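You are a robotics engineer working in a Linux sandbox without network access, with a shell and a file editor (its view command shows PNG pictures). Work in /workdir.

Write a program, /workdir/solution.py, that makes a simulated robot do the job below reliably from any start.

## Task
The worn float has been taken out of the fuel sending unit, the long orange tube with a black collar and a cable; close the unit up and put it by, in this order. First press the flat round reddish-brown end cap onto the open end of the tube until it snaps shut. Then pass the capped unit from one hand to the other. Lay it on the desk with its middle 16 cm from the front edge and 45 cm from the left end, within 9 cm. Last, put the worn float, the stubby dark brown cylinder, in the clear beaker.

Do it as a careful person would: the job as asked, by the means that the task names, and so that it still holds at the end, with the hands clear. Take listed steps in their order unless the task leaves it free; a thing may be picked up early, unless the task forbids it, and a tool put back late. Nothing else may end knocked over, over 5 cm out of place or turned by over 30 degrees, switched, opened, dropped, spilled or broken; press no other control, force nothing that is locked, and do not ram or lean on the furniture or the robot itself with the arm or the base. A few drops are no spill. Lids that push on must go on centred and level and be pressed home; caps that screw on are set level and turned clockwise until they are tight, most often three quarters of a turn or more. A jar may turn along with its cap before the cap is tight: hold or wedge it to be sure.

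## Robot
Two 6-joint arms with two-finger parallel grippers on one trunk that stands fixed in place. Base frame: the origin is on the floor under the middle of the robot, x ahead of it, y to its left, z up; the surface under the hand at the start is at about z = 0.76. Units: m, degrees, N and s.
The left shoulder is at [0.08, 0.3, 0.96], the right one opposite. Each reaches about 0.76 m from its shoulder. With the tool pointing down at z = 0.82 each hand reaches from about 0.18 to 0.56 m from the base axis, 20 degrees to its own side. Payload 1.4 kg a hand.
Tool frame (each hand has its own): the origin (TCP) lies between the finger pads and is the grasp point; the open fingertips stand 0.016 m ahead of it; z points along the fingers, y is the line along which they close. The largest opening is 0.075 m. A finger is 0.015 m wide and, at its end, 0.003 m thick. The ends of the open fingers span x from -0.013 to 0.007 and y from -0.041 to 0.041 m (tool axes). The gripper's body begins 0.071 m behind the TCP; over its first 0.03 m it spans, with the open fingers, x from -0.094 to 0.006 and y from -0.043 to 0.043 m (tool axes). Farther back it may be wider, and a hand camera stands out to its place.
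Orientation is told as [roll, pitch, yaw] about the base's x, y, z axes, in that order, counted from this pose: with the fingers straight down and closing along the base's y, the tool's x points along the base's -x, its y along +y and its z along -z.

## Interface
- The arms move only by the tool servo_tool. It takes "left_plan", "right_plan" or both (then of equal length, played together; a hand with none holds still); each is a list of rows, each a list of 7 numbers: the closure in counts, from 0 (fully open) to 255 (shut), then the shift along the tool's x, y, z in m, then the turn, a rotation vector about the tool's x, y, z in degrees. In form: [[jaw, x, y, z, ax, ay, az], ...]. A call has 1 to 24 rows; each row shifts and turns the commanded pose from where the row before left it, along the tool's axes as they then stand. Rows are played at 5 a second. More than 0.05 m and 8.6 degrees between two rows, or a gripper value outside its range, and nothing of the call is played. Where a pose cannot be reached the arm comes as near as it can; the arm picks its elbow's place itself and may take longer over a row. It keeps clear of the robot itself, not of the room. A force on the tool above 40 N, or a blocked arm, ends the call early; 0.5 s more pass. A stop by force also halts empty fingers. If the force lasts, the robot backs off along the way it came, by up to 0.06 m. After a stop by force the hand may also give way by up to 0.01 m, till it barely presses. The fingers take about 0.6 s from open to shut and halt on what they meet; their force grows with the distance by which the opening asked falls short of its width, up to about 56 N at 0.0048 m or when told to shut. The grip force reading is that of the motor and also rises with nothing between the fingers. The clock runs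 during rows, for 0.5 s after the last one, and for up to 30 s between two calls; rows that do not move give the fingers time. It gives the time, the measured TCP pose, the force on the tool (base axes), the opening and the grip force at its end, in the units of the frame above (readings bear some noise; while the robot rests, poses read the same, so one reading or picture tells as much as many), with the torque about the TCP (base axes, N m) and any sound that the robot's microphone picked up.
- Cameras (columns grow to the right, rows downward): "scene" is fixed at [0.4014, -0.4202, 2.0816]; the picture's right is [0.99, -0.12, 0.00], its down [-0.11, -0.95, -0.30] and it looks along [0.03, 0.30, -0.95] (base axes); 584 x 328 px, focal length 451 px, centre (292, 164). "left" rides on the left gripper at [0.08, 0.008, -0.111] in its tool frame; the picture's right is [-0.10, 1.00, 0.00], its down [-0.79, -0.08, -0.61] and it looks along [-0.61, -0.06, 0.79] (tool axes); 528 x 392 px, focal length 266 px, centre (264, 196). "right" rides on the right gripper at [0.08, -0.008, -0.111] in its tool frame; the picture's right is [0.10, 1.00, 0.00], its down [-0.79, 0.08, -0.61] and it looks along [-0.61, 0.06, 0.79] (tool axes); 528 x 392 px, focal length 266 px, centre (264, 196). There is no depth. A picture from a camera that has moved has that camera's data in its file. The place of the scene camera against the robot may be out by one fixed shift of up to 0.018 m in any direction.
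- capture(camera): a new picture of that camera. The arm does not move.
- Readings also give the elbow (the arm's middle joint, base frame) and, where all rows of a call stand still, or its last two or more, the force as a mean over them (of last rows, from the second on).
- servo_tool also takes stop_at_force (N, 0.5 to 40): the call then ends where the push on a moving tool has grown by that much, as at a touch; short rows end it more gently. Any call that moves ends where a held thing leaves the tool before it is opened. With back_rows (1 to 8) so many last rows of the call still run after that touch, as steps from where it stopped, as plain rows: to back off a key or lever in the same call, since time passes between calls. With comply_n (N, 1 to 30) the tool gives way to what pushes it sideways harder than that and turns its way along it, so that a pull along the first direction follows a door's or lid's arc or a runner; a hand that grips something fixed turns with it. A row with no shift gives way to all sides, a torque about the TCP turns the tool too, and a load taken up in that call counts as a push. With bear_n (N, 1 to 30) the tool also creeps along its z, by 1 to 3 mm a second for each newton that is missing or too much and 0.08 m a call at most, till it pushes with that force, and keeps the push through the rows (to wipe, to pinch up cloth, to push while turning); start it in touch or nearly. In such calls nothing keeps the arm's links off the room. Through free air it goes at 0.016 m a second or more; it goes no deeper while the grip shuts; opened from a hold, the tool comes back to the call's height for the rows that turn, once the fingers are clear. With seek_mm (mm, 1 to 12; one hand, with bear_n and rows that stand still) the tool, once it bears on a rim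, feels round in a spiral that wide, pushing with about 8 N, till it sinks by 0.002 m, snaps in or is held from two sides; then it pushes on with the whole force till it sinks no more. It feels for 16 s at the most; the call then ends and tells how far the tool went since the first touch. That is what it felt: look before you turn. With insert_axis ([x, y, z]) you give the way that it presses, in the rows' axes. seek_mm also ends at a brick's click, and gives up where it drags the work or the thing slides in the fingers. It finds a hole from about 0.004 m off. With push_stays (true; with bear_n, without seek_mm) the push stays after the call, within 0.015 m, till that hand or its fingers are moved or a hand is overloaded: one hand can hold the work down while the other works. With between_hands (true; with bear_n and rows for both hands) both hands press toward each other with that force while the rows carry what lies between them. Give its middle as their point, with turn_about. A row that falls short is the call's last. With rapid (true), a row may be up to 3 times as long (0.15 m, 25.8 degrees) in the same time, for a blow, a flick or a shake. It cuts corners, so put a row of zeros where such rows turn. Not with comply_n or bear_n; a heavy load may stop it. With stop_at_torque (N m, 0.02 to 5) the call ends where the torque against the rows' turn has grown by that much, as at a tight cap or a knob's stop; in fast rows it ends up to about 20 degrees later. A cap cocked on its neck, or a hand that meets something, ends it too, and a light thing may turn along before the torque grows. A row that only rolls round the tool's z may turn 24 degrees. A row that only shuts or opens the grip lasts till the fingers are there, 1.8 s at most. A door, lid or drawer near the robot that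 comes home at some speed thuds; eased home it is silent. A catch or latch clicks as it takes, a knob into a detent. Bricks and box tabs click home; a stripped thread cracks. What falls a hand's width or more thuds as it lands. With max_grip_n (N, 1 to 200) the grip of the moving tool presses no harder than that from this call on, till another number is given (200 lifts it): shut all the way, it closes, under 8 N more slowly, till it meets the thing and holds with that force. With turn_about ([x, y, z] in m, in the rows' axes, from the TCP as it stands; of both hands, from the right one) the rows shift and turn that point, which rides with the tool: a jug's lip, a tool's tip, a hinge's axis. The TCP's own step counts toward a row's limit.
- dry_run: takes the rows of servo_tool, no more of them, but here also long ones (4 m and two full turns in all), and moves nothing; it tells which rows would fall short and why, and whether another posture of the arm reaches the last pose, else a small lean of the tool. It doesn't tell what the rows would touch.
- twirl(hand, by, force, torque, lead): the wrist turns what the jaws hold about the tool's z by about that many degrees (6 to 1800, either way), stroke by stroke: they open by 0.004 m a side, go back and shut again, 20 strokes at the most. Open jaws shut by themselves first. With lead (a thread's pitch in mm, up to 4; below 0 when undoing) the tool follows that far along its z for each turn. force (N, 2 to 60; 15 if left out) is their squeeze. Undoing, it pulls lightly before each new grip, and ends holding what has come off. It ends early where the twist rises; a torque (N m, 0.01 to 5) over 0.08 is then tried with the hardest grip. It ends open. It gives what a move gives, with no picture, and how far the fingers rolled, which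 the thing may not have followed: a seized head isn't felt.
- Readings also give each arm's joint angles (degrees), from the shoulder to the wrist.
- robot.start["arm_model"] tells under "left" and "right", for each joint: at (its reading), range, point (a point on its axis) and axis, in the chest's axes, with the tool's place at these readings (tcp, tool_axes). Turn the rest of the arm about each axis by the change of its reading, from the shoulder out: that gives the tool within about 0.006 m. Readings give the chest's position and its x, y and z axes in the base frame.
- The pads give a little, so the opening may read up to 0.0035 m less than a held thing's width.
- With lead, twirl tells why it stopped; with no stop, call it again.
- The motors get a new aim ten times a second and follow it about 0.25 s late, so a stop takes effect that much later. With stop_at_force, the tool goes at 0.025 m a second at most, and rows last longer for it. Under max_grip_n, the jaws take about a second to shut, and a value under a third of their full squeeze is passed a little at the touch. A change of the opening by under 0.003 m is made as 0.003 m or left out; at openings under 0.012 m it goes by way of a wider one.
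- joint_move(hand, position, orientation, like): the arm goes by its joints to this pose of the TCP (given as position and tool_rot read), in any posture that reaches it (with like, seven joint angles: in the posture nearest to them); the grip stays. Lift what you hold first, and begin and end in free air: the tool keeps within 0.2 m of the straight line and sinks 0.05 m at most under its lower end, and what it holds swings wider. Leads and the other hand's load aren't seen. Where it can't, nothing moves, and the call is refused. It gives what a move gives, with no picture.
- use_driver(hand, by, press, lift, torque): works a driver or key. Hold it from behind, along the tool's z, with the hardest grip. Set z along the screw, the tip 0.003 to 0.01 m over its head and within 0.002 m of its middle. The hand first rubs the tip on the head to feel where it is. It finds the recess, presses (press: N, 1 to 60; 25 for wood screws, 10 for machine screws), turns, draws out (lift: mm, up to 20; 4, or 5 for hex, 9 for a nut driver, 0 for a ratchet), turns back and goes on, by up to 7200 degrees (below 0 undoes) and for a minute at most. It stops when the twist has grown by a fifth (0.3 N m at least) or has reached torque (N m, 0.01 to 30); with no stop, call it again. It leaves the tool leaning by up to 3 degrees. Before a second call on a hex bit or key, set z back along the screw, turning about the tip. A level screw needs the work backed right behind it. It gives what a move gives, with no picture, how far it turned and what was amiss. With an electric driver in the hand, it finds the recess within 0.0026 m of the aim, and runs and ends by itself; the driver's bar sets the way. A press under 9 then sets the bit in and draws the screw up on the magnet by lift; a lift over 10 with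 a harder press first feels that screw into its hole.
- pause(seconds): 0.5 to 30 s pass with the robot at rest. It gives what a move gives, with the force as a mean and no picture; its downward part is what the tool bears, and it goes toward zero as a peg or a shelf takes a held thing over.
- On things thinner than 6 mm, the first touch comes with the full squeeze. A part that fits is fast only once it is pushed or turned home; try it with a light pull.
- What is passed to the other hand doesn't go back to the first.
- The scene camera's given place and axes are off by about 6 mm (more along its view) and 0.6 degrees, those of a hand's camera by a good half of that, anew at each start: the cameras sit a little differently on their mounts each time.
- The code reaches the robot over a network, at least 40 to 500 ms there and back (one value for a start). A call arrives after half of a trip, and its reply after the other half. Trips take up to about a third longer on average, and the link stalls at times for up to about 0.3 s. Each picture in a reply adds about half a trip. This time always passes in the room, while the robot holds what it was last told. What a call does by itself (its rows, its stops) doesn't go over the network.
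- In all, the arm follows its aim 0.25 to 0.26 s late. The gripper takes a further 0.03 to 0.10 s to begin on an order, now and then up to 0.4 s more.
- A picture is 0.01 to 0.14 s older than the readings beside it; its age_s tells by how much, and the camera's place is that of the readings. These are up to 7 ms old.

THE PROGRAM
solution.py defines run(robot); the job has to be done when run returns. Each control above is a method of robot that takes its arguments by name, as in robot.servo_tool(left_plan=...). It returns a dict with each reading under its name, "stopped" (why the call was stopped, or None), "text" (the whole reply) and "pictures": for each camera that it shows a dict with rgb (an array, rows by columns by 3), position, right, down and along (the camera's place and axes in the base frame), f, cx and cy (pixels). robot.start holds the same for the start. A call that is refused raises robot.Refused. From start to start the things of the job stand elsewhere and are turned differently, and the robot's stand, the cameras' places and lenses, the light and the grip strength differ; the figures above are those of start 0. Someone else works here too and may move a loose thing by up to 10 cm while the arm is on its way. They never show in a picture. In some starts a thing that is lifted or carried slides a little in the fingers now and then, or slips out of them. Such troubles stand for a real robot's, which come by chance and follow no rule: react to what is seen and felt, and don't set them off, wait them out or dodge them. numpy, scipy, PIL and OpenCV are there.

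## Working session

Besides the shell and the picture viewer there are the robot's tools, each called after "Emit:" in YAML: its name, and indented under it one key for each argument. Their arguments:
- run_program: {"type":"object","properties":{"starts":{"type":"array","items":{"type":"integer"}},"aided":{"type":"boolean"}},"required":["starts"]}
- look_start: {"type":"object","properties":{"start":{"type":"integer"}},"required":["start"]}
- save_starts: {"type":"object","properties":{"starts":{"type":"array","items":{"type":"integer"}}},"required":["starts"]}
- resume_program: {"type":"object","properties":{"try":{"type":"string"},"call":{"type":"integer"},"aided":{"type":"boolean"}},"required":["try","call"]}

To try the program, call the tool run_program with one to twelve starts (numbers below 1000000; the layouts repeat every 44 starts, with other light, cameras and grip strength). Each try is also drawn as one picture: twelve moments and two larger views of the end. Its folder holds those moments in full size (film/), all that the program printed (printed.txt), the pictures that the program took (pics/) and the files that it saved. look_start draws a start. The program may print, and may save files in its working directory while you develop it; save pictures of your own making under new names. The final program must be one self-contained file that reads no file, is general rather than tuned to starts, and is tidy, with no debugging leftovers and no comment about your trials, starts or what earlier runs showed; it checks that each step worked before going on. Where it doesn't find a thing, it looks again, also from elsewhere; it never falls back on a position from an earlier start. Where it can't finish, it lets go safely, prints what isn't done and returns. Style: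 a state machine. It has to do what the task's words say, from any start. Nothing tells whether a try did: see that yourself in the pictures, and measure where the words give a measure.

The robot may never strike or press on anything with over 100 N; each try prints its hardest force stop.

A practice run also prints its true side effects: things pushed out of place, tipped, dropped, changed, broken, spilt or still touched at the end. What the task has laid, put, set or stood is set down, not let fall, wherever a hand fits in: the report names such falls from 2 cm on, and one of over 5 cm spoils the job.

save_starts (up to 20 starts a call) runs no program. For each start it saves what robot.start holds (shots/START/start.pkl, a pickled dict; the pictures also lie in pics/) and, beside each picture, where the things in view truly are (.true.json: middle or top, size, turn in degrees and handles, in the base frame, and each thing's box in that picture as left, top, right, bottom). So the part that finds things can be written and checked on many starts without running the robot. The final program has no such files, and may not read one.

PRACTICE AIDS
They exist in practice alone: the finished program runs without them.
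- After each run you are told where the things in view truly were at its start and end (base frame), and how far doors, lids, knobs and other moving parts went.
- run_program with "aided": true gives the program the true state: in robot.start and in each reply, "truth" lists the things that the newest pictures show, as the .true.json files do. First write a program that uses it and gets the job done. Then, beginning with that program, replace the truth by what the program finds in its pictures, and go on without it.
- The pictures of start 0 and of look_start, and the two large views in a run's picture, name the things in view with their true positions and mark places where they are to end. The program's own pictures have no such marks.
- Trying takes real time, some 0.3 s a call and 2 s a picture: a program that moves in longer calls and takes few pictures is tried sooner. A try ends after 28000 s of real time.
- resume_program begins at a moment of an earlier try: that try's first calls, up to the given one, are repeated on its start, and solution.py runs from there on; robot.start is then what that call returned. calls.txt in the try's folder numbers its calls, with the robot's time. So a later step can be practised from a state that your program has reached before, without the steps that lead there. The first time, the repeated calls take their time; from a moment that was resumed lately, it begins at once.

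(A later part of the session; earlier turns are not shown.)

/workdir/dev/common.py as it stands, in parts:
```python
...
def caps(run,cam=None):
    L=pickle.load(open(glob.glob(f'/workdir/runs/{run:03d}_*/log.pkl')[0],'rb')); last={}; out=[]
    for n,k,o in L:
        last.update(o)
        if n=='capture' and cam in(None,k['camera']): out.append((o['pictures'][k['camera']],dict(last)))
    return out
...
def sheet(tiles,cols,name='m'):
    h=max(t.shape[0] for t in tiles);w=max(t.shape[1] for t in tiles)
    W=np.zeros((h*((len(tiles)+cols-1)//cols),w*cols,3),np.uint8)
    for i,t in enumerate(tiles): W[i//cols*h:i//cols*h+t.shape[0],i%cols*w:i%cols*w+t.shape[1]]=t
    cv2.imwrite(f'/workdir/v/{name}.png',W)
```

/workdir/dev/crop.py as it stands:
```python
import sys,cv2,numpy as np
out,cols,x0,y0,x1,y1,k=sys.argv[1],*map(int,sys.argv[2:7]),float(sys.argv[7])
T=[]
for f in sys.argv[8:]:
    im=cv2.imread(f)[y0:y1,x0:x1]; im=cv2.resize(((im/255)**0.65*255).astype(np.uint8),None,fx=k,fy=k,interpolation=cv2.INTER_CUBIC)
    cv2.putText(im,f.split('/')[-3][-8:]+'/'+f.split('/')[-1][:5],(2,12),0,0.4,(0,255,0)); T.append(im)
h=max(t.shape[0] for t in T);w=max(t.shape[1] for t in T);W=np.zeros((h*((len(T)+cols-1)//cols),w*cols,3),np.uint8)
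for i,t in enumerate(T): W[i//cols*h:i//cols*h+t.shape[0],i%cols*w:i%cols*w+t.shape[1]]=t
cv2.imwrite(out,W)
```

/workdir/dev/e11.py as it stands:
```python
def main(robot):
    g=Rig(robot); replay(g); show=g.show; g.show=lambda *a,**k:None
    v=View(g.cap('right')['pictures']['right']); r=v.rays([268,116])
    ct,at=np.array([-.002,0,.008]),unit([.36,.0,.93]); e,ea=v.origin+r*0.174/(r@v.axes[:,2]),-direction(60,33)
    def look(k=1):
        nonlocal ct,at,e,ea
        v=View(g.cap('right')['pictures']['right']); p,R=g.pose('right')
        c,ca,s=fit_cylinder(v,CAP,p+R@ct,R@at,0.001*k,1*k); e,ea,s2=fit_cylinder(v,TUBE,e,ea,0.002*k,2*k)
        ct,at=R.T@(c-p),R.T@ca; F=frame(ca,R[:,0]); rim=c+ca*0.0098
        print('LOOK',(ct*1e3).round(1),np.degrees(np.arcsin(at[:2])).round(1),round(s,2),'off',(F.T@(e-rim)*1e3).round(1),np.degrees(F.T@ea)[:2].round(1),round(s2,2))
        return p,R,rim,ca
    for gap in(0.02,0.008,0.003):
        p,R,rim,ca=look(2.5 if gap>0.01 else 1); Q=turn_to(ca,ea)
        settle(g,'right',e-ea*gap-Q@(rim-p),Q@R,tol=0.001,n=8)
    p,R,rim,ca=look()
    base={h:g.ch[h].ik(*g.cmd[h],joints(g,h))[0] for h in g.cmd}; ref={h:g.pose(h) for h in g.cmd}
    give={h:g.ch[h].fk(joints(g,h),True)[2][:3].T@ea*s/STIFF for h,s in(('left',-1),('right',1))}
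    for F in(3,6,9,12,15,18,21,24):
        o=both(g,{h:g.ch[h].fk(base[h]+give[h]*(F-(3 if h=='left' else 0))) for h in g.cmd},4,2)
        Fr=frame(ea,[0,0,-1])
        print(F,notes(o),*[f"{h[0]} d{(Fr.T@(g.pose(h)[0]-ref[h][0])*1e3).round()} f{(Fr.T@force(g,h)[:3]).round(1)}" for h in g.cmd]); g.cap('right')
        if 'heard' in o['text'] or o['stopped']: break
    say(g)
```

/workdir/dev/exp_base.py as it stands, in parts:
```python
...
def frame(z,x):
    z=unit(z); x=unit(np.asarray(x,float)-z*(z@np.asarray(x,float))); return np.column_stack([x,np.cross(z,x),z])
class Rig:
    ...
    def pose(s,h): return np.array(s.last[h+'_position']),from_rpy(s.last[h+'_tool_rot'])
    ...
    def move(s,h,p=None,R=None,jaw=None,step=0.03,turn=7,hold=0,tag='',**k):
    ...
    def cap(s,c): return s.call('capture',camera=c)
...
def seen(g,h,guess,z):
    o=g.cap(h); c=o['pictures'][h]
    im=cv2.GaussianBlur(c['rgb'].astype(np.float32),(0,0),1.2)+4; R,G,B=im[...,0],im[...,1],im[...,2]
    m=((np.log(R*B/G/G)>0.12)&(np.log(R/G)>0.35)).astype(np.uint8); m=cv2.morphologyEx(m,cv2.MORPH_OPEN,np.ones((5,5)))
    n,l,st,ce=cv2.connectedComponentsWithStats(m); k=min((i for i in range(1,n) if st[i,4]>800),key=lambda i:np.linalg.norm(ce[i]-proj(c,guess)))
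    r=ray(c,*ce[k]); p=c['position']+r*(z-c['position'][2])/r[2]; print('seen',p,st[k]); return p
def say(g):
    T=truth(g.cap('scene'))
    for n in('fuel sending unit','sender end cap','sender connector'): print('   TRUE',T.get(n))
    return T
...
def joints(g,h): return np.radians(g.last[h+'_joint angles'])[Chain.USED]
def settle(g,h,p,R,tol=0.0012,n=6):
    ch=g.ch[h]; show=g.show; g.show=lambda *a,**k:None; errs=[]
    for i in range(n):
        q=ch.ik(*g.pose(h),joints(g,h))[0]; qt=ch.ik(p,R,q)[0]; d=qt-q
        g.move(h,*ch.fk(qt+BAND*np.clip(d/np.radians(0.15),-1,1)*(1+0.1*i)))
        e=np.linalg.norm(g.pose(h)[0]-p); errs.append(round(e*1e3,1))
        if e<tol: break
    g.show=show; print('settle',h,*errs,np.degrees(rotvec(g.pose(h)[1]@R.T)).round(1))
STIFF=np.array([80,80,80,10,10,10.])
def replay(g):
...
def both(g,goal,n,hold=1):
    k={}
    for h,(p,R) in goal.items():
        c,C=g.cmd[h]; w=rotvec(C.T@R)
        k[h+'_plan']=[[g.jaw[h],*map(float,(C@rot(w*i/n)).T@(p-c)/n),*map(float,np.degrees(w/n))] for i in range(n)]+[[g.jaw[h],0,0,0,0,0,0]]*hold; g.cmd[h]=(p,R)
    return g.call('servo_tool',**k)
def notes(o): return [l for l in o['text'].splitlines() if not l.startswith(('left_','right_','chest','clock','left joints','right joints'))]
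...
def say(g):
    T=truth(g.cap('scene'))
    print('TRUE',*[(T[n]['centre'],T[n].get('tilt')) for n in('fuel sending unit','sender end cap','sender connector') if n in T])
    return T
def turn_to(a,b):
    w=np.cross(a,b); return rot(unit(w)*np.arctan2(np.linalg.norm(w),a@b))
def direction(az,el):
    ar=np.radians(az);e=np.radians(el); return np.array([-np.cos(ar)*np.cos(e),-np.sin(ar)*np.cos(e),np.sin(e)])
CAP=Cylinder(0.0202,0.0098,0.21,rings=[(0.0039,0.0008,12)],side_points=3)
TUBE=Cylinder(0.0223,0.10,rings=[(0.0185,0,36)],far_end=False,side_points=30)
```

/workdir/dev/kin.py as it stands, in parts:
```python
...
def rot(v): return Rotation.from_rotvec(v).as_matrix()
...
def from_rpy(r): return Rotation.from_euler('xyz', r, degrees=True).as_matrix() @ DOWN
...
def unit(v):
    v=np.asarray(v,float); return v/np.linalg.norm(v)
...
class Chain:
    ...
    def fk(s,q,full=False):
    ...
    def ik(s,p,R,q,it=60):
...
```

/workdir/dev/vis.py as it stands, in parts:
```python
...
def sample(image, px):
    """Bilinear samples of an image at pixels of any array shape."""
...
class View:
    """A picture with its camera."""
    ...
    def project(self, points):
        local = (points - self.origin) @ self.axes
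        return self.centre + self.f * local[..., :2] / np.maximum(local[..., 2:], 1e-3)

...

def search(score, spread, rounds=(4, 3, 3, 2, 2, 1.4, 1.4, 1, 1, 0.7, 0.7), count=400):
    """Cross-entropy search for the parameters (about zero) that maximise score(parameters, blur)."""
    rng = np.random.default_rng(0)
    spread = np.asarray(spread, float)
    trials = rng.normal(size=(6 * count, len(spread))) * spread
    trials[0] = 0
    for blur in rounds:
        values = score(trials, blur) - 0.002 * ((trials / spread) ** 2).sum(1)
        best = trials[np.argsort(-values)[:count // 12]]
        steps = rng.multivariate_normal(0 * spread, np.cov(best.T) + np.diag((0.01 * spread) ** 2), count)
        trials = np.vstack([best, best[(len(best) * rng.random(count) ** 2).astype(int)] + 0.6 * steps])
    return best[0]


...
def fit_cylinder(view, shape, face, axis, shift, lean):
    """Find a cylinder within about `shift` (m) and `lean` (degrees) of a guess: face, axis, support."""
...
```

View /workdir/v/m.png

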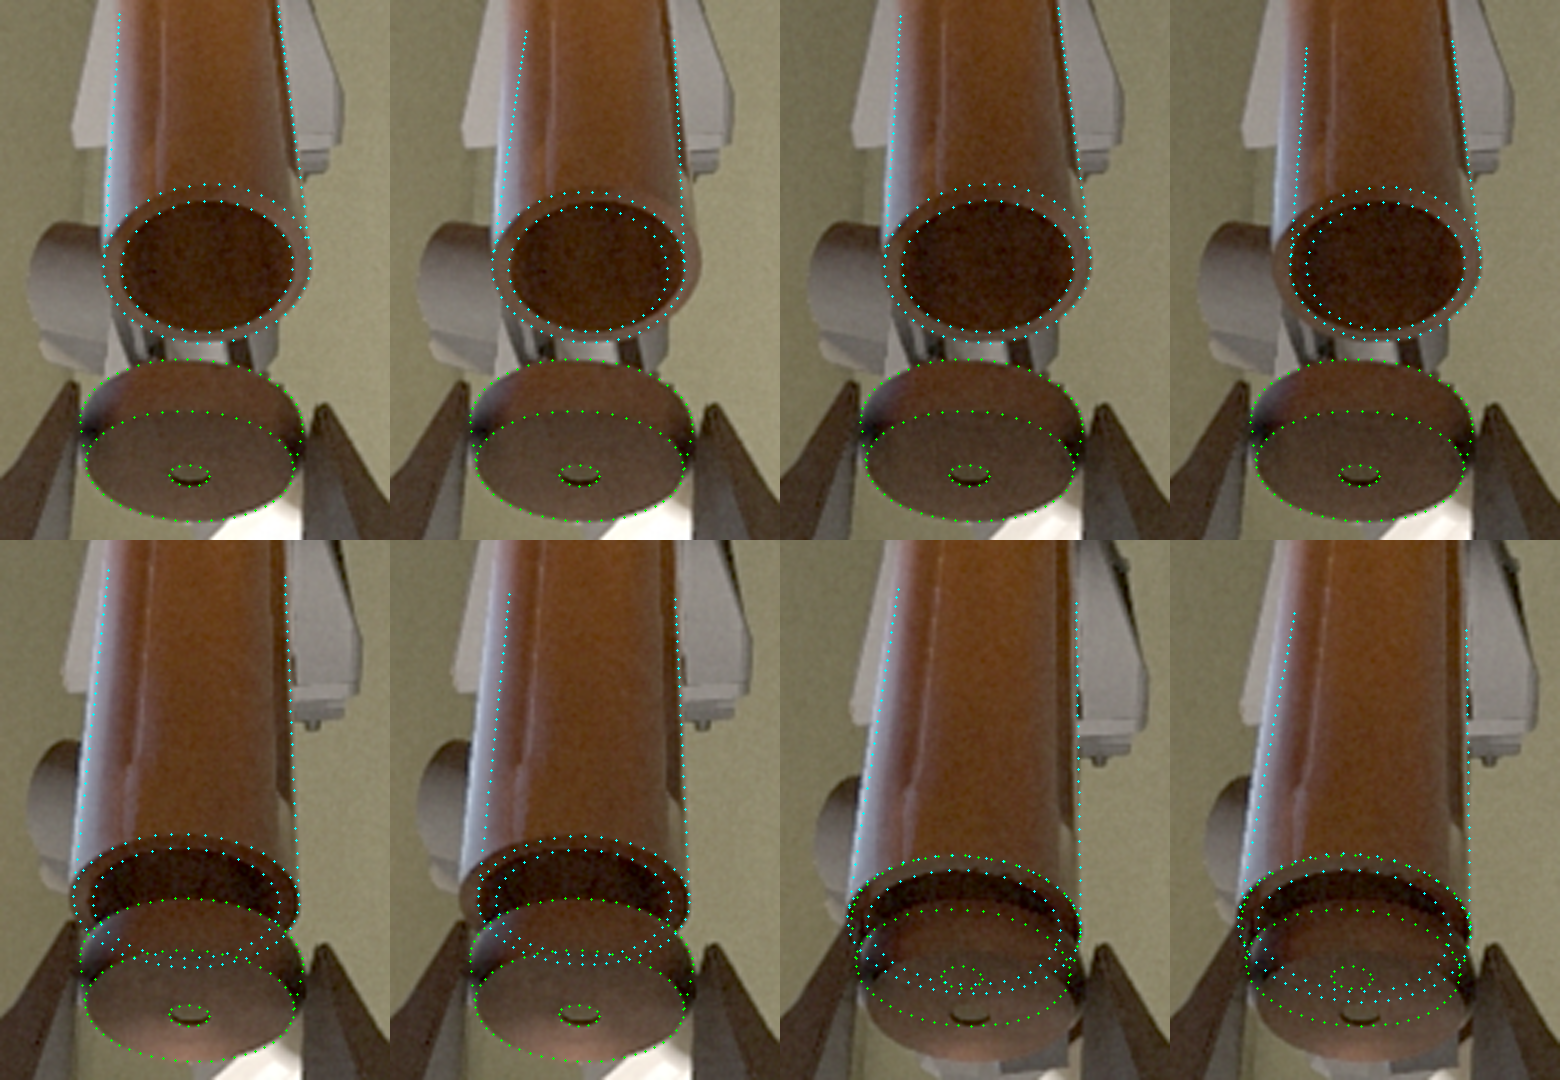

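```bash
cd /workdir && sed -i 's/look(2.5 if gap>0.01 else 1)/look()/; s/np.array(\[-.002,0,.008\]),unit(\[.36,.0,.93\])/np.array([-.01,0,.014]),unit([.38,.0,.92])/; s/for gap in(0.02,0.008,0.003)/for gap in(0.025,0.012,0.002)/; s/F-(3 if h==.left. else 0)/F/' dev/e11.py && sed -i 's/rounds=(4, 3, 3, 2, 2, 1.4, 1.4, 1, 1, 0.7, 0.7)/rounds=(1.4, 1.4, 1.4, 1, 1, 1, 0.7, 0.7)/' dev/vis.py && cat dev/kin.py dev/vis.py dev/exp_base.py dev/e11.py > solution.py
```

```text
(no output)
```

Emit:
resume_program:
  try: "015_start0"
  call: 46
  aided: true

```text
start 0: the program ran to its end; ended at 86 s after 37 calls; force stops 0; side effects: sender is still touched; sender/cap is still touched; picture: runs/017_start0/film.png
truly, at the start (base frame, m): fuel sending unit middle [0.51, 0.187, 0.794], turned -166.0 degrees; desk front top [0.438, -0.315, 0.76], turned -97.0 degrees; old sender float middle [0.344, -0.159, 0.775], turned 79.0 degrees; lab beaker middle [0.477, -0.319, 0.807], turned -64.0 degrees; sender connector middle [0.409, 0.159, 0.767], turned 60.0 degrees; connector latch middle [0.391, 0.151, 0.767], turned to -0.0 degrees (shut 0.0, open 14.0); sender end cap middle [0.467, -0.067, 0.765], turned -97.0 degrees; sender cable middle [0.561, 0.098, 0.782]; fuse holder cap middle [0.682, -0.315, 0.821], turned -97.0 degrees; tester switch middle [0.686, -0.275, 0.814], turned to -10.0 degrees (shut -10.0, open 10.0); fuel gauge tester middle [0.716, -0.267, 0.795], turned -97.0 degrees; fuse dish middle [0.689, -0.41, 0.77], turned -97.0 degrees; smoked five amp fuse middle [0.686, -0.432, 0.767], turned -97.0 degrees; test probe middle [0.631, -0.074, 0.768], turned 101.0 degrees; test probe middle [0.656, -0.085, 0.768], turned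 97.0 degrees; tester battery middle [0.764, -0.227, 0.796], turned -97.0 degrees
truly, at the end (base frame, m): fuel sending unit middle [0.467, 0.212, 0.878], turned 72.0 degrees; desk front top [0.438, -0.315, 0.76], turned -97.0 degrees; old sender float middle [0.344, -0.159, 0.775], turned 79.0 degrees; lab beaker middle [0.547, -0.339, 0.807], turned -67.0 degrees; sender end cap middle [0.373, 0.073, 0.981], turned -51.0 degrees; sender cable middle [0.564, 0.211, 0.797]; sender connector middle [0.462, 0.074, 0.77], turned 135.0 degrees; test probe middle [0.631, -0.074, 0.768], turned 101.0 degrees; test probe middle [0.656, -0.085, 0.768], turned 97.0 degrees; multimeter dial middle [0.785, -0.048, 0.801], turned to 0.0 degrees (shut 0.0, open 135.0); test lead middle [0.789, -0.035, 0.764]; multimeter middle [0.799, -0.044, 0.78], turned -77.0 degrees; test lead middle [0.809, -0.039, 0.766]
truly, parts that move: connector latch turns from 0 (shut) to 14 (open) degrees: -0 at the start, -0 to -0 on the way, -0 at the end; tester switch turns from -10 (shut) to 10 (open) degrees: -10 at the start, -10 to -10 on the way, -10 at the end; multimeter dial turns from 0 (shut) to 135 (open) degrees: 0 at the start, 0 to 0 on the way, 0 at the end
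cmd from /workdir/runs/015_start0/log.pkl
LOOK [-10.6   0.1  14.7] [22.5 -0.1] 0.9 off [ 7.   1.5 36.9] [-1.7 -2.6] 0.83
settle right 2.6 1.1 0.8 [-0.1  0.1 -0.1]
LOOK [-10.9   0.2  14.7] [22.1  0. ] 0.82 off [ 0.8  0.8 24.2] [ 1.8 -0.7] 0.78
settle right 3.9 2.9 3.0 2.6 2.6 2.1 1.3 1.3 [-0.   0.   0.1]
LOOK [-10.4  -0.6  14.8] [22.1  0. ] 0.89 off [-1.5 -1.1 11.8] [-0.3 -0.2] 0.7
settle right 5.5 2.6 1.5 1.5 1.9 1.5 1.6 1.4 [-0.2  0.1 -0.2]
LOOK [-10.8   0.2  14.8] [22.2  0.3] 0.83 off [-0.6 -0.2  1.6] [-1.6  0.2] 0.64
3 [] l d[ 1.  1. -2.] f[-0.5 -1.8 -1.1] r d[0. 0. 0.] f[-2.3 -0.5  4.6]
6 [] l d[ 1.  1. -3.] f[-0.2 -1.4 -4.2] r d[0. 1. 1.] f[-1.7 -0.4  6.7]
9 [] l d[ 1.  1. -4.] f[ 0.1 -0.9 -7.4] r d[1. 1. 1.] f[-1.9  0.   9.2]
12 [] l d[ 1.  1. -5.] f[-0.7 -2.  -9.6] r d[1. 1. 1.] f[-2.   0.2 12.4]
15 [] l d[ 2.  1. -6.] f[ -0.4  -1.5 -12.7] r d[2. 1. 1.] f[-1.7  0.2 15.3]
18 ['heard: snap'] l d[ 2.  1. -7.] f[ -0.7  -2.  -15.4] r d[2. 1. 2.] f[-1.6  0.1 17. ]
TRUE ([0.467, 0.212, 0.878], 57) ([0.373, 0.073, 0.981], 57) ([0.462, 0.074, 0.77], 81)
```

```bash
cd /workdir && R=$(ls -d runs/* | tail -1); ls $R/pics/*right.png | tail -12 | xargs python dev/crop.py v/m.png 6 200 60 330 220 2; tail -4 $R/calls.txt
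```

```text
80 82.8 s capture
81 84.9 s servo_tool
82 85.1 s capture
83 85.4 s capture
```

View /workdir/v/m.png

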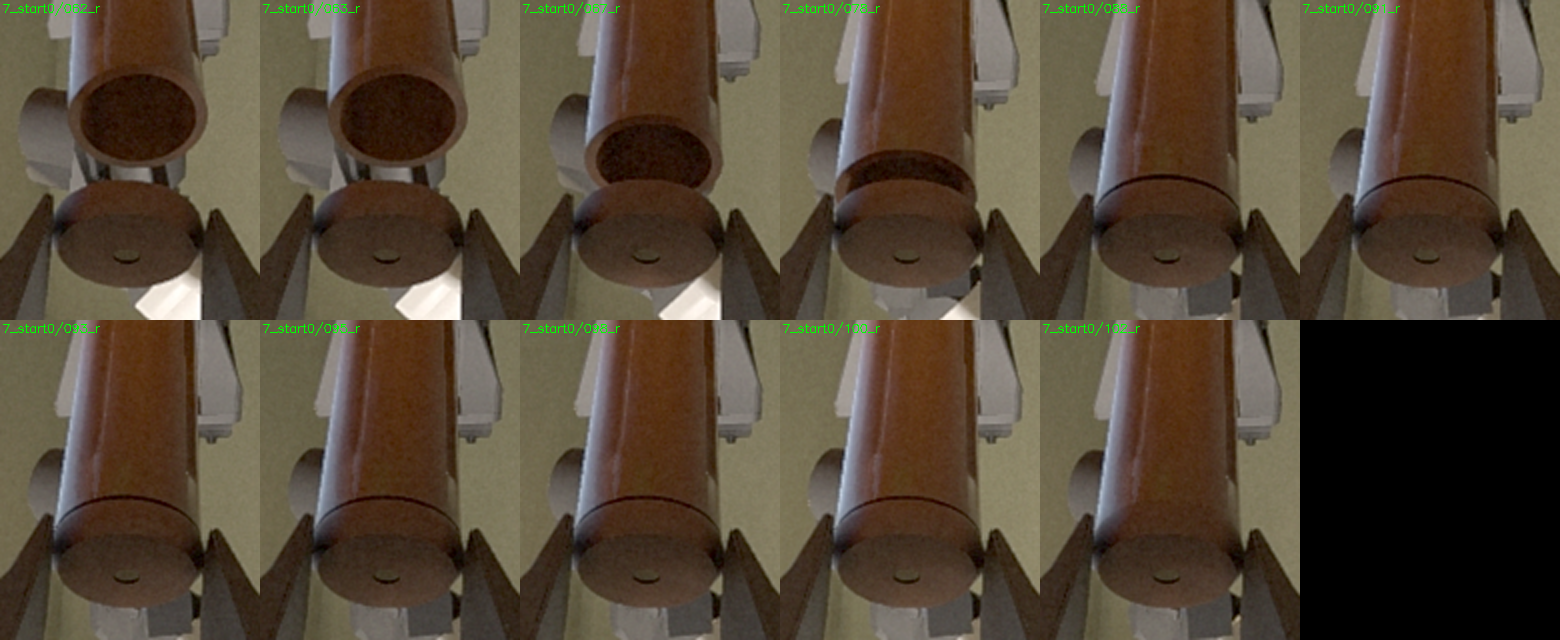

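```bash
cd /workdir && cat > dev/e12.py <<'EOF'
def main(robot):
    g=Rig(robot); replay(g); show=g.show; g.show=lambda *a,**k:None
    ct,at=np.array([-.01,0,.014]),unit([.38,.0,.92]); e,ea=np.array([.3855,.0804,.9724]),-direction(60,33)
    def look(k=1):
        nonlocal ct,at,e,ea
        v=View(g.cap('right')['pictures']['right']); p,R=g.pose('right')
        c,ca,s=fit_cylinder(v,CAP,p+R@ct,R@at,0.0005*k,1*k); e,ea,s2=fit_cylinder(v,TUBE,e,ea,0.002*k,2*k)
        ct,at=R.T@(c-p),R.T@ca; F=frame(ca,R[:,0]); rim=c+ca*0.0098
        print('LOOK',(ct*1e3).round(1),np.degrees(np.arcsin(at[:2])).round(1),round(s,2),'off',(F.T@(e-rim)*1e3).round(1),np.degrees(F.T@ea)[:2].round(1),round(s2,2))
        return p,R,rim,ca
    def go(gap,dy,ang,n=4):
        p,R,rim,ca=look(); F=frame(ea,R[:,0]); Q=turn_to(ca,rot(F[:,0]*np.radians(ang))@ea)
        settle(g,'right',e-ea*gap+F[:,1]*dy-Q@(rim-p),Q@R,tol=0.001,n=n)
    go(0.02,0,0)
    for dy,ang in TESTS:
        go(0.015,dy,ang); go(0.002+0.0004*ang,dy,ang)
        base={h:g.ch[h].ik(*g.cmd[h],joints(g,h))[0] for h in g.cmd}; ref={h:g.pose(h) for h in g.cmd}
        give={h:g.ch[h].fk(joints(g,h),True)[2][:3].T@ea*s/STIFF for h,s in(('left',-1),('right',1))}
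        for F in(8,14,20,26,0):
            o=both(g,{h:g.ch[h].fk(base[h]+give[h]*F) for h in g.cmd},8 if F==0 else 4,2)
            if F==8: keep=e,ea; look(); e,ea=keep
            if 'heard' in o['text'] or o['stopped']: print(F,notes(o)); return
        print('no snap',dy,ang); g.move('right',g.cmd['right'][0]-ea*0.025)
EOF
sed -i "s/g.show=show; print('settle'.*/g.show=show/" dev/exp_base.py
(cat dev/kin.py dev/vis.py dev/exp_base.py dev/e12.py; echo "TESTS=[(d/1000,0) for d in (8,6,5,4,3,2,1)]") > solution.py
```

```text
(no output)
```

Emit:
resume_program:
  try: "015_start0"
  call: 46

```text
start 0: the program ran to its end; ended at 167 s after 98 calls; force stops 0; side effects: sender is still touched; sender/cap is still touched; picture: runs/018_start0/film.png
truly, at the start (base frame, m): fuel sending unit middle [0.51, 0.187, 0.794], turned -166.0 degrees; desk front top [0.438, -0.315, 0.76], turned -97.0 degrees; old sender float middle [0.344, -0.159, 0.775], turned 79.0 degrees; lab beaker middle [0.477, -0.319, 0.807], turned -64.0 degrees; sender connector middle [0.409, 0.159, 0.767], turned 60.0 degrees; connector latch middle [0.391, 0.151, 0.767], turned to -0.0 degrees (shut 0.0, open 14.0); sender end cap middle [0.467, -0.067, 0.765], turned -97.0 degrees; sender cable middle [0.561, 0.098, 0.782]; fuse holder cap middle [0.682, -0.315, 0.821], turned -97.0 degrees; tester switch middle [0.686, -0.275, 0.814], turned to -10.0 degrees (shut -10.0, open 10.0); fuel gauge tester middle [0.716, -0.267, 0.795], turned -97.0 degrees; fuse dish middle [0.689, -0.41, 0.77], turned -97.0 degrees; smoked five amp fuse middle [0.686, -0.432, 0.767], turned -97.0 degrees; test probe middle [0.631, -0.074, 0.768], turned 101.0 degrees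; test probe middle [0.656, -0.085, 0.768], turned 97.0 degrees; tester battery middle [0.764, -0.227, 0.796], turned -97.0 degrees
truly, at the end (base frame, m): fuel sending unit middle [0.467, 0.215, 0.876], turned 72.0 degrees; desk front top [0.438, -0.315, 0.76], turned -97.0 degrees; old sender float middle [0.344, -0.159, 0.775], turned 79.0 degrees; lab beaker middle [0.547, -0.339, 0.807], turned -67.0 degrees; sender end cap middle [0.373, 0.075, 0.977], turned -50.0 degrees; sender connector middle [0.463, 0.077, 0.77], turned 135.0 degrees; sender cable middle [0.564, 0.215, 0.796]; test probe middle [0.631, -0.074, 0.768], turned 101.0 degrees; test probe middle [0.656, -0.085, 0.768], turned 97.0 degrees; multimeter dial middle [0.785, -0.048, 0.801], turned to 0.0 degrees (shut 0.0, open 135.0); test lead middle [0.789, -0.035, 0.764]; multimeter middle [0.799, -0.044, 0.78], turned -77.0 degrees; test lead middle [0.809, -0.039, 0.766]
truly, parts that move: connector latch turns from 0 (shut) to 14 (open) degrees: -0 at the start, -0 to -0 on the way, -0 at the end; tester switch turns from -10 (shut) to 10 (open) degrees: -10 at the start, -10 to -10 on the way, -10 at the end; multimeter dial turns from 0 (shut) to 135 (open) degrees: 0 at the start, 0 to 0 on the way, 0 at the end
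cmd from /workdir/runs/015_start0/log.pkl
LOOK [-10.3  -0.   14.2] [22.7 -0. ] 0.84 off [ 6.3  1.5 37.3] [-2.1 -2.6] 0.86
LOOK [-10.2  -0.1  14.4] [22.4  0.3] 0.85 off [ 1.5  0.6 18.6] [ 2.1 -0.9] 0.83
LOOK [-10.3   0.3  14.4] [22.4  0.6] 0.91 off [-2.9 -9.1 15.7] [ 1.1 -0.9] 0.6
LOOK [-10.5   0.2  14.3] [22.   0.5] 0.84 off [-2.5 -8.8  4. ] [ 1.  -0.1] 0.47
no snap 0.008 0
LOOK [-10.7  -0.   14.4] [21.9  0.3] 0.84 off [11.9 -9.8 24.4] [-0.2 -0.3] 0.85
LOOK [-10.4   1.4  14.5] [21.7  0.6] 0.82 off [-2.6 -6.4 16.8] [-0.2  0.1] 0.66
LOOK [-10.7   0.4  14.3] [21.3  0.6] 0.78 off [-6.5 -1.7 -4.1] [-1.2  0.2] 0.44
no snap 0.006 0
LOOK [-10.    0.6  14.9] [21.8  0.5] 0.89 off [ 7.9 -7.9 25.9] [ 0.7 -0.2] 0.76
LOOK [-10.6  -0.   14.4] [21.7  0.8] 0.9 off [-5.3 -4.9 16.3] [-0.6 -0.1] 0.66
LOOK [-10.5  -0.1  14.6] [21.9  0.8] 0.89 off [-0.9 -1.8  2.5] [-3.9 -0. ] 0.53
no snap 0.005 0
LOOK [-10.9  -0.4  14.7] [22.9  0.7] 0.82 off [ 6.2 -6.8 24. ] [-0.7 -0.2] 0.78
LOOK [-10.7   0.   14.7] [22.8  0.7] 0.89 off [-1.8 -6.3 15.7] [ 0.2 -0. ] 0.69
LOOK [-11.    0.2  14.6] [22.6  0.8] 0.89 off [-2.  -5.6  2.5] [-0.3  0.3] 0.55
no snap 0.004 0
LOOK [-11.3   0.   14.7] [23.4  0.5] 0.84 off [11.  -7.  26.7] [0.4 0.1] 0.85
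LOOK [-11.1  -0.1  15. ] [23.2  0.5] 0.83 off [-1.4 -2.8 14.3] [-0.1  0.3] 0.68
LOOK [-11.    0.1  15. ] [23.4  0.8] 0.74 off [-9.1 -2.6 -4.2] [-2.8 -0. ] 0.53
no snap 0.003 0
LOOK [-11.2  -0.   15. ] [24.1  0.5] 0.86 off [ 4.2 -3.3 22.7] [0.6 0.3] 0.73
LOOK [-11.1  -0.1  15. ] [24.1  0.5] 0.83 off [-1.  -3.  15.1] [-0.  0.] 0.72
LOOK [-11.3   0.1  14.7] [23.7  1. ] 0.71 off [-7.7 -0.7 -4.1] [-1.6  0. ] 0.56
20 ['heard: snap']
```

```bash
cd /workdir && (cat dev/kin.py dev/vis.py dev/exp_base.py dev/e12.py; echo "TESTS=[(0,a) for a in (12,9,7,5,3,1)]") > solution.py
```

```text
(no output)
```

Emit:
resume_program:
  try: "015_start0"
  call: 46

```text
start 0: the program ran to its end; ended at 133 s after 70 calls; force stops 0; side effects: sender is still touched; sender/cap is still touched; picture: runs/019_start0/film.png
truly, at the start (base frame, m): fuel sending unit middle [0.51, 0.187, 0.794], turned -166.0 degrees; desk front top [0.438, -0.315, 0.76], turned -97.0 degrees; old sender float middle [0.344, -0.159, 0.775], turned 79.0 degrees; lab beaker middle [0.477, -0.319, 0.807], turned -64.0 degrees; sender connector middle [0.409, 0.159, 0.767], turned 60.0 degrees; connector latch middle [0.391, 0.151, 0.767], turned to -0.0 degrees (shut 0.0, open 14.0); sender end cap middle [0.467, -0.067, 0.765], turned -97.0 degrees; sender cable middle [0.561, 0.098, 0.782]; fuse holder cap middle [0.682, -0.315, 0.821], turned -97.0 degrees; tester switch middle [0.686, -0.275, 0.814], turned to -10.0 degrees (shut -10.0, open 10.0); fuel gauge tester middle [0.716, -0.267, 0.795], turned -97.0 degrees; fuse dish middle [0.689, -0.41, 0.77], turned -97.0 degrees; smoked five amp fuse middle [0.686, -0.432, 0.767], turned -97.0 degrees; test probe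 middle [0.631, -0.074, 0.768], turned 101.0 degrees; test probe middle [0.656, -0.085, 0.768], turned 97.0 degrees; tester battery middle [0.764, -0.227, 0.796], turned -97.0 degrees
truly, at the end (base frame, m): fuel sending unit middle [0.467, 0.213, 0.877], turned 71.0 degrees; desk front top [0.438, -0.315, 0.76], turned -97.0 degrees; old sender float middle [0.344, -0.159, 0.775], turned 79.0 degrees; lab beaker middle [0.547, -0.339, 0.807], turned -67.0 degrees; sender end cap middle [0.365, 0.079, 0.98], turned -56.0 degrees; sender cable middle [0.565, 0.208, 0.798]; sender connector middle [0.457, 0.075, 0.77], turned 132.0 degrees; test probe middle [0.631, -0.074, 0.768], turned 101.0 degrees; test probe middle [0.656, -0.085, 0.768], turned 97.0 degrees; multimeter dial middle [0.785, -0.048, 0.801], turned to 0.0 degrees (shut 0.0, open 135.0); test lead middle [0.789, -0.035, 0.764]; multimeter middle [0.799, -0.044, 0.78], turned -77.0 degrees; test lead middle [0.809, -0.039, 0.766]
truly, parts that move: connector latch turns from 0 (shut) to 14 (open) degrees: -0 at the start, -0 to -0 on the way, -0 at the end; tester switch turns from -10 (shut) to 10 (open) degrees: -10 at the start, -10 to -10 on the way, -10 at the end; multimeter dial turns from 0 (shut) to 135 (open) degrees: 0 at the start, 0 to 0 on the way, 0 at the end
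cmd from /workdir/runs/015_start0/log.pkl
LOOK [-10.3  -0.   14.2] [22.7 -0. ] 0.84 off [ 6.3  1.5 37.3] [-2.1 -2.6] 0.86
LOOK [-10.2  -0.1  14.4] [22.4  0.3] 0.85 off [ 1.5  0.6 18.6] [ 2.1 -0.9] 0.83
LOOK [-10.3   0.   14.5] [22.2 -0.2] 0.92 off [-2.2  0.8 16.1] [-1.8 11.6] 0.68
LOOK [-10.4   0.2  14.5] [22.1 -0.2] 0.92 off [-2.  -1.5  5.3] [-0.5 10.7] 0.56
no snap 0 12
LOOK [-11.3   0.2  14.3] [23.5  1.2] 0.84 off [ 9.2  6.2 29.1] [1.6 9.2] 0.86
LOOK [-11.3  -0.1  14.3] [23.5  1.7] 0.86 off [-2.5  1.9 15.2] [0.4 8.5] 0.74
LOOK [-11.5   0.2  14.2] [23.4  2. ] 0.91 off [-1.7 -0.3  3.8] [-1.7  8.7] 0.61
no snap 0 9
LOOK [-12.1   0.2  14. ] [23.7  2.7] 0.89 off [11.5  5.3 29.1] [1.2 7.5] 0.88
LOOK [-12.1   0.2  14.2] [23.5  3. ] 0.84 off [-3.7  1.9 15.1] [0.6 6.7] 0.67
LOOK [-12.    0.1  14.1] [23.3  3.3] 0.81 off [-1.9  0.6  3.6] [-1.4  7.1] 0.69
no snap 0 7
LOOK [-11.7  -0.6  14.5] [23.5  3. ] 0.86 off [ 8.4  4.4 27. ] [0.9 7. ] 0.86
LOOK [-12.2  -0.   14.2] [23.2  3.1] 0.85 off [-2.5  1.5 15. ] [1.7 4.9] 0.66
LOOK [-12.1   0.3  14.2] [23.1  3.8] 0.8 off [-1.1  0.4  2.3] [-2.3  4.4] 0.58
26 ['heard: snap']
```

```bash
cd /workdir && cat > dev/e13.py <<'EOF'
def main(robot):
    g=Rig(robot); show=g.show; g.show=lambda *a,**k:None
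    R=frame([0,1,-0.35],[0,0,-1]); g.move('right',g.cmd['right'][0]+[0,0,0.04])
    g.move('right',np.array([0.40,0.02,0.97])-R@[0.08,-0.008,-0.111]+[0,0,0.02],R)
    for yaw in(0,90):
        settle(g,'left',np.array([0.37 if yaw==0 else 0.40,0.25,0.945]),from_rpy([0,0,yaw]),n=2); g.cap('right')
    g.move('left',jaw=255); g.cap('right'); g.move('left',jaw=0)
    g.move('right',[0.38,-0.2,0.97])
    a=np.radians(-191); ax=np.array([np.cos(a),np.sin(a),-0.05]); L0=frame(np.cross(np.cross(ax,[0,0,-1]),ax),ax)@rot([0,-np.radians(10),0])
    g.move('left',[0.43,0.2,0.89],L0)
    for d in(-0.01,0.005,0.02,0.035,-0.03):
        P=np.array(say(g)['fuel sending unit']['centre'])+d*ax
        g.move('left',P+[0,0,0.05],L0)
        settle(g,'left',P+[0,0,-0.009],L0,n=3)
        g.move('left',jaw=255); g.move('left',P+[0,0,0.08],hold=8); print(d,g.last['left_grip_width'],g.last['left_tool_rot']); say(g)
        g.move('left',P+[0,0,-0.009]); g.move('left',jaw=0); g.move('left',P+[0,0,0.05])
EOF
cat dev/kin.py dev/vis.py dev/exp_base.py dev/e13.py > solution.py
```

```text
(no output)
```

Emit:
run_program:
  starts: [0]
  aided: true

```text
start 0: the program ran to its end; ended at 82 s after 62 calls; force stops 0; side effects: none; picture: runs/020_start0/film.png
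truly, at the start (base frame, m): fuel sending unit middle [0.51, 0.187, 0.794], turned -166.0 degrees; desk front top [0.438, -0.315, 0.76], turned -97.0 degrees; old sender float middle [0.344, -0.159, 0.775], turned 79.0 degrees; lab beaker middle [0.477, -0.319, 0.807], turned -64.0 degrees; sender connector middle [0.409, 0.159, 0.767], turned 60.0 degrees; connector latch middle [0.391, 0.151, 0.767], turned to -0.0 degrees (shut 0.0, open 14.0); sender end cap middle [0.467, -0.067, 0.765], turned -97.0 degrees; sender cable middle [0.561, 0.098, 0.782]; fuse holder cap middle [0.682, -0.315, 0.821], turned -97.0 degrees; tester switch middle [0.686, -0.275, 0.814], turned to -10.0 degrees (shut -10.0, open 10.0); fuel gauge tester middle [0.716, -0.267, 0.795], turned -97.0 degrees; fuse dish middle [0.689, -0.41, 0.77], turned -97.0 degrees; smoked five amp fuse middle [0.686, -0.432, 0.767], turned -97.0 degrees; test probe middle [0.631, -0.074, 0.768], turned 101.0 degrees; test probe middle [0.656, -0.085, 0.768], turned 97.0 degrees; tester battery middle [0.764, -0.227, 0.796], turned -97.0 degrees
truly, at the end (base frame, m): fuel sending unit middle [0.503, 0.177, 0.794], turned -161.0 degrees; old sender float middle [0.344, -0.159, 0.775], turned 79.0 degrees; lab beaker middle [0.477, -0.319, 0.807], turned -64.0 degrees; sender cable middle [0.55, 0.088, 0.782]; sender connector middle [0.402, 0.158, 0.767], turned 56.0 degrees; connector latch middle [0.383, 0.152, 0.767], turned to -0.0 degrees (shut 0.0, open 14.0); sender end cap middle [0.467, -0.067, 0.765], turned -97.0 degrees; test probe middle [0.631, -0.074, 0.768], turned 101.0 degrees; test probe middle [0.656, -0.085, 0.768], turned 97.0 degrees; black lead plug middle [0.732,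 -0.045, 0.797], turned -77.0 degrees; red lead plug middle [0.746, -0.079, 0.797], turned -77.0 degrees; multimeter dial middle [0.785, -0.048, 0.801], turned to 0.0 degrees (shut 0.0, open 135.0); test lead middle [0.789, -0.035, 0.764]; tester switch middle [0.686, -0.275, 0.814], turned to -10.0 degrees (shut -10.0, open 10.0); multimeter middle [0.799, -0.044, 0.78], turned -77.0 degrees; fuse holder cap middle [0.682, -0.315, 0.821], turned -97.0 degrees
truly, parts that move: connector latch turns from 0 (shut) to 14 (open) degrees: -0 at the start, -0 to -0 on the way, -0 at the end; tester switch turns from -10 (shut) to 10 (open) degrees: -10 at the start, -10 to -10 on the way, -10 at the end; multimeter dial turns from 0 (shut) to 135 (open) degrees: 0 at the start, 0 to 0 on the way, 0 at the end
TRUE ([0.51, 0.187, 0.794], 93) ([0.467, -0.067, 0.765], 0) ([0.409, 0.159, 0.767], 90)
-0.01 0.0432 [0.1, -8.8, -11.0]
TRUE ([0.503, 0.188, 0.863], 89) ([0.467, -0.067, 0.765], 0) ([0.405, 0.16, 0.772], 77)
TRUE ([0.508, 0.187, 0.794], 93) ([0.467, -0.067, 0.765], 0) ([0.406, 0.16, 0.767], 90)
0.005 0.0432 [0.3, -8.9, -10.9]
TRUE ([0.499, 0.19, 0.864], 89) ([0.467, -0.067, 0.765], 0) ([0.402, 0.162, 0.772], 76)
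TRUE ([0.503, 0.189, 0.794], 93) ([0.467, -0.067, 0.765], 0) ([0.4, 0.163, 0.767], 90)
0.02 0.0432 [0.3, -8.7, -11.0]
TRUE ([0.496, 0.191, 0.859], 66) ([0.467, -0.067, 0.765], 0) ([0.376, 0.167, 0.768], 86)
TRUE ([0.503, 0.19, 0.794], 93) ([0.467, -0.067, 0.765], 0) ([0.396, 0.167, 0.767], 90)
0.035 0.0432 [0.3, -9.1, -10.9]
TRUE ([0.492, 0.192, 0.852], 66) ([0.467, -0.067, 0.765], 0) ([0.373, 0.16, 0.768], 87)
TRUE ([0.505, 0.189, 0.794], 93) ([0.467, -0.067, 0.765], 0) ([0.4, 0.165, 0.767], 90)
-0.03 0.0432 [0.0, -9.3, -11.0]
TRUE ([0.498, 0.191, 0.862], 89) ([0.467, -0.067, 0.765], 0) ([0.401, 0.164, 0.772], 77)
```

```bash
cd /workdir/dev && cat > t2.py <<'EOF'
for f in('kin','vis','exp_base','common'): exec(open(f+'.py').read())
tiles=[]
for i,(pic,L) in enumerate(caps(20,'right')):
    v=View(pic); p=np.array(L['left_position']); R=from_rpy(L['left_tool_rot'])
    a,z=np.meshgrid(np.arange(-0.13,0.13,0.0005),np.arange(-0.16,0.05,0.0005))
    P=p+z[...,None]*R[:,2]+a[...,None]*R[:,0 if i==0 else 1]
    im=((sample(v.rgb,v.project(P))[...,::-1]/255)**0.6*255).astype(np.uint8).copy()
    im[::20,::20]=(0,255,0); im[320,::4]=(0,255,255); im[::4,260]=(0,255,255); tiles.append(im)
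sheet(tiles,3)
EOF
python t2.py
```

```text
(no output)
```

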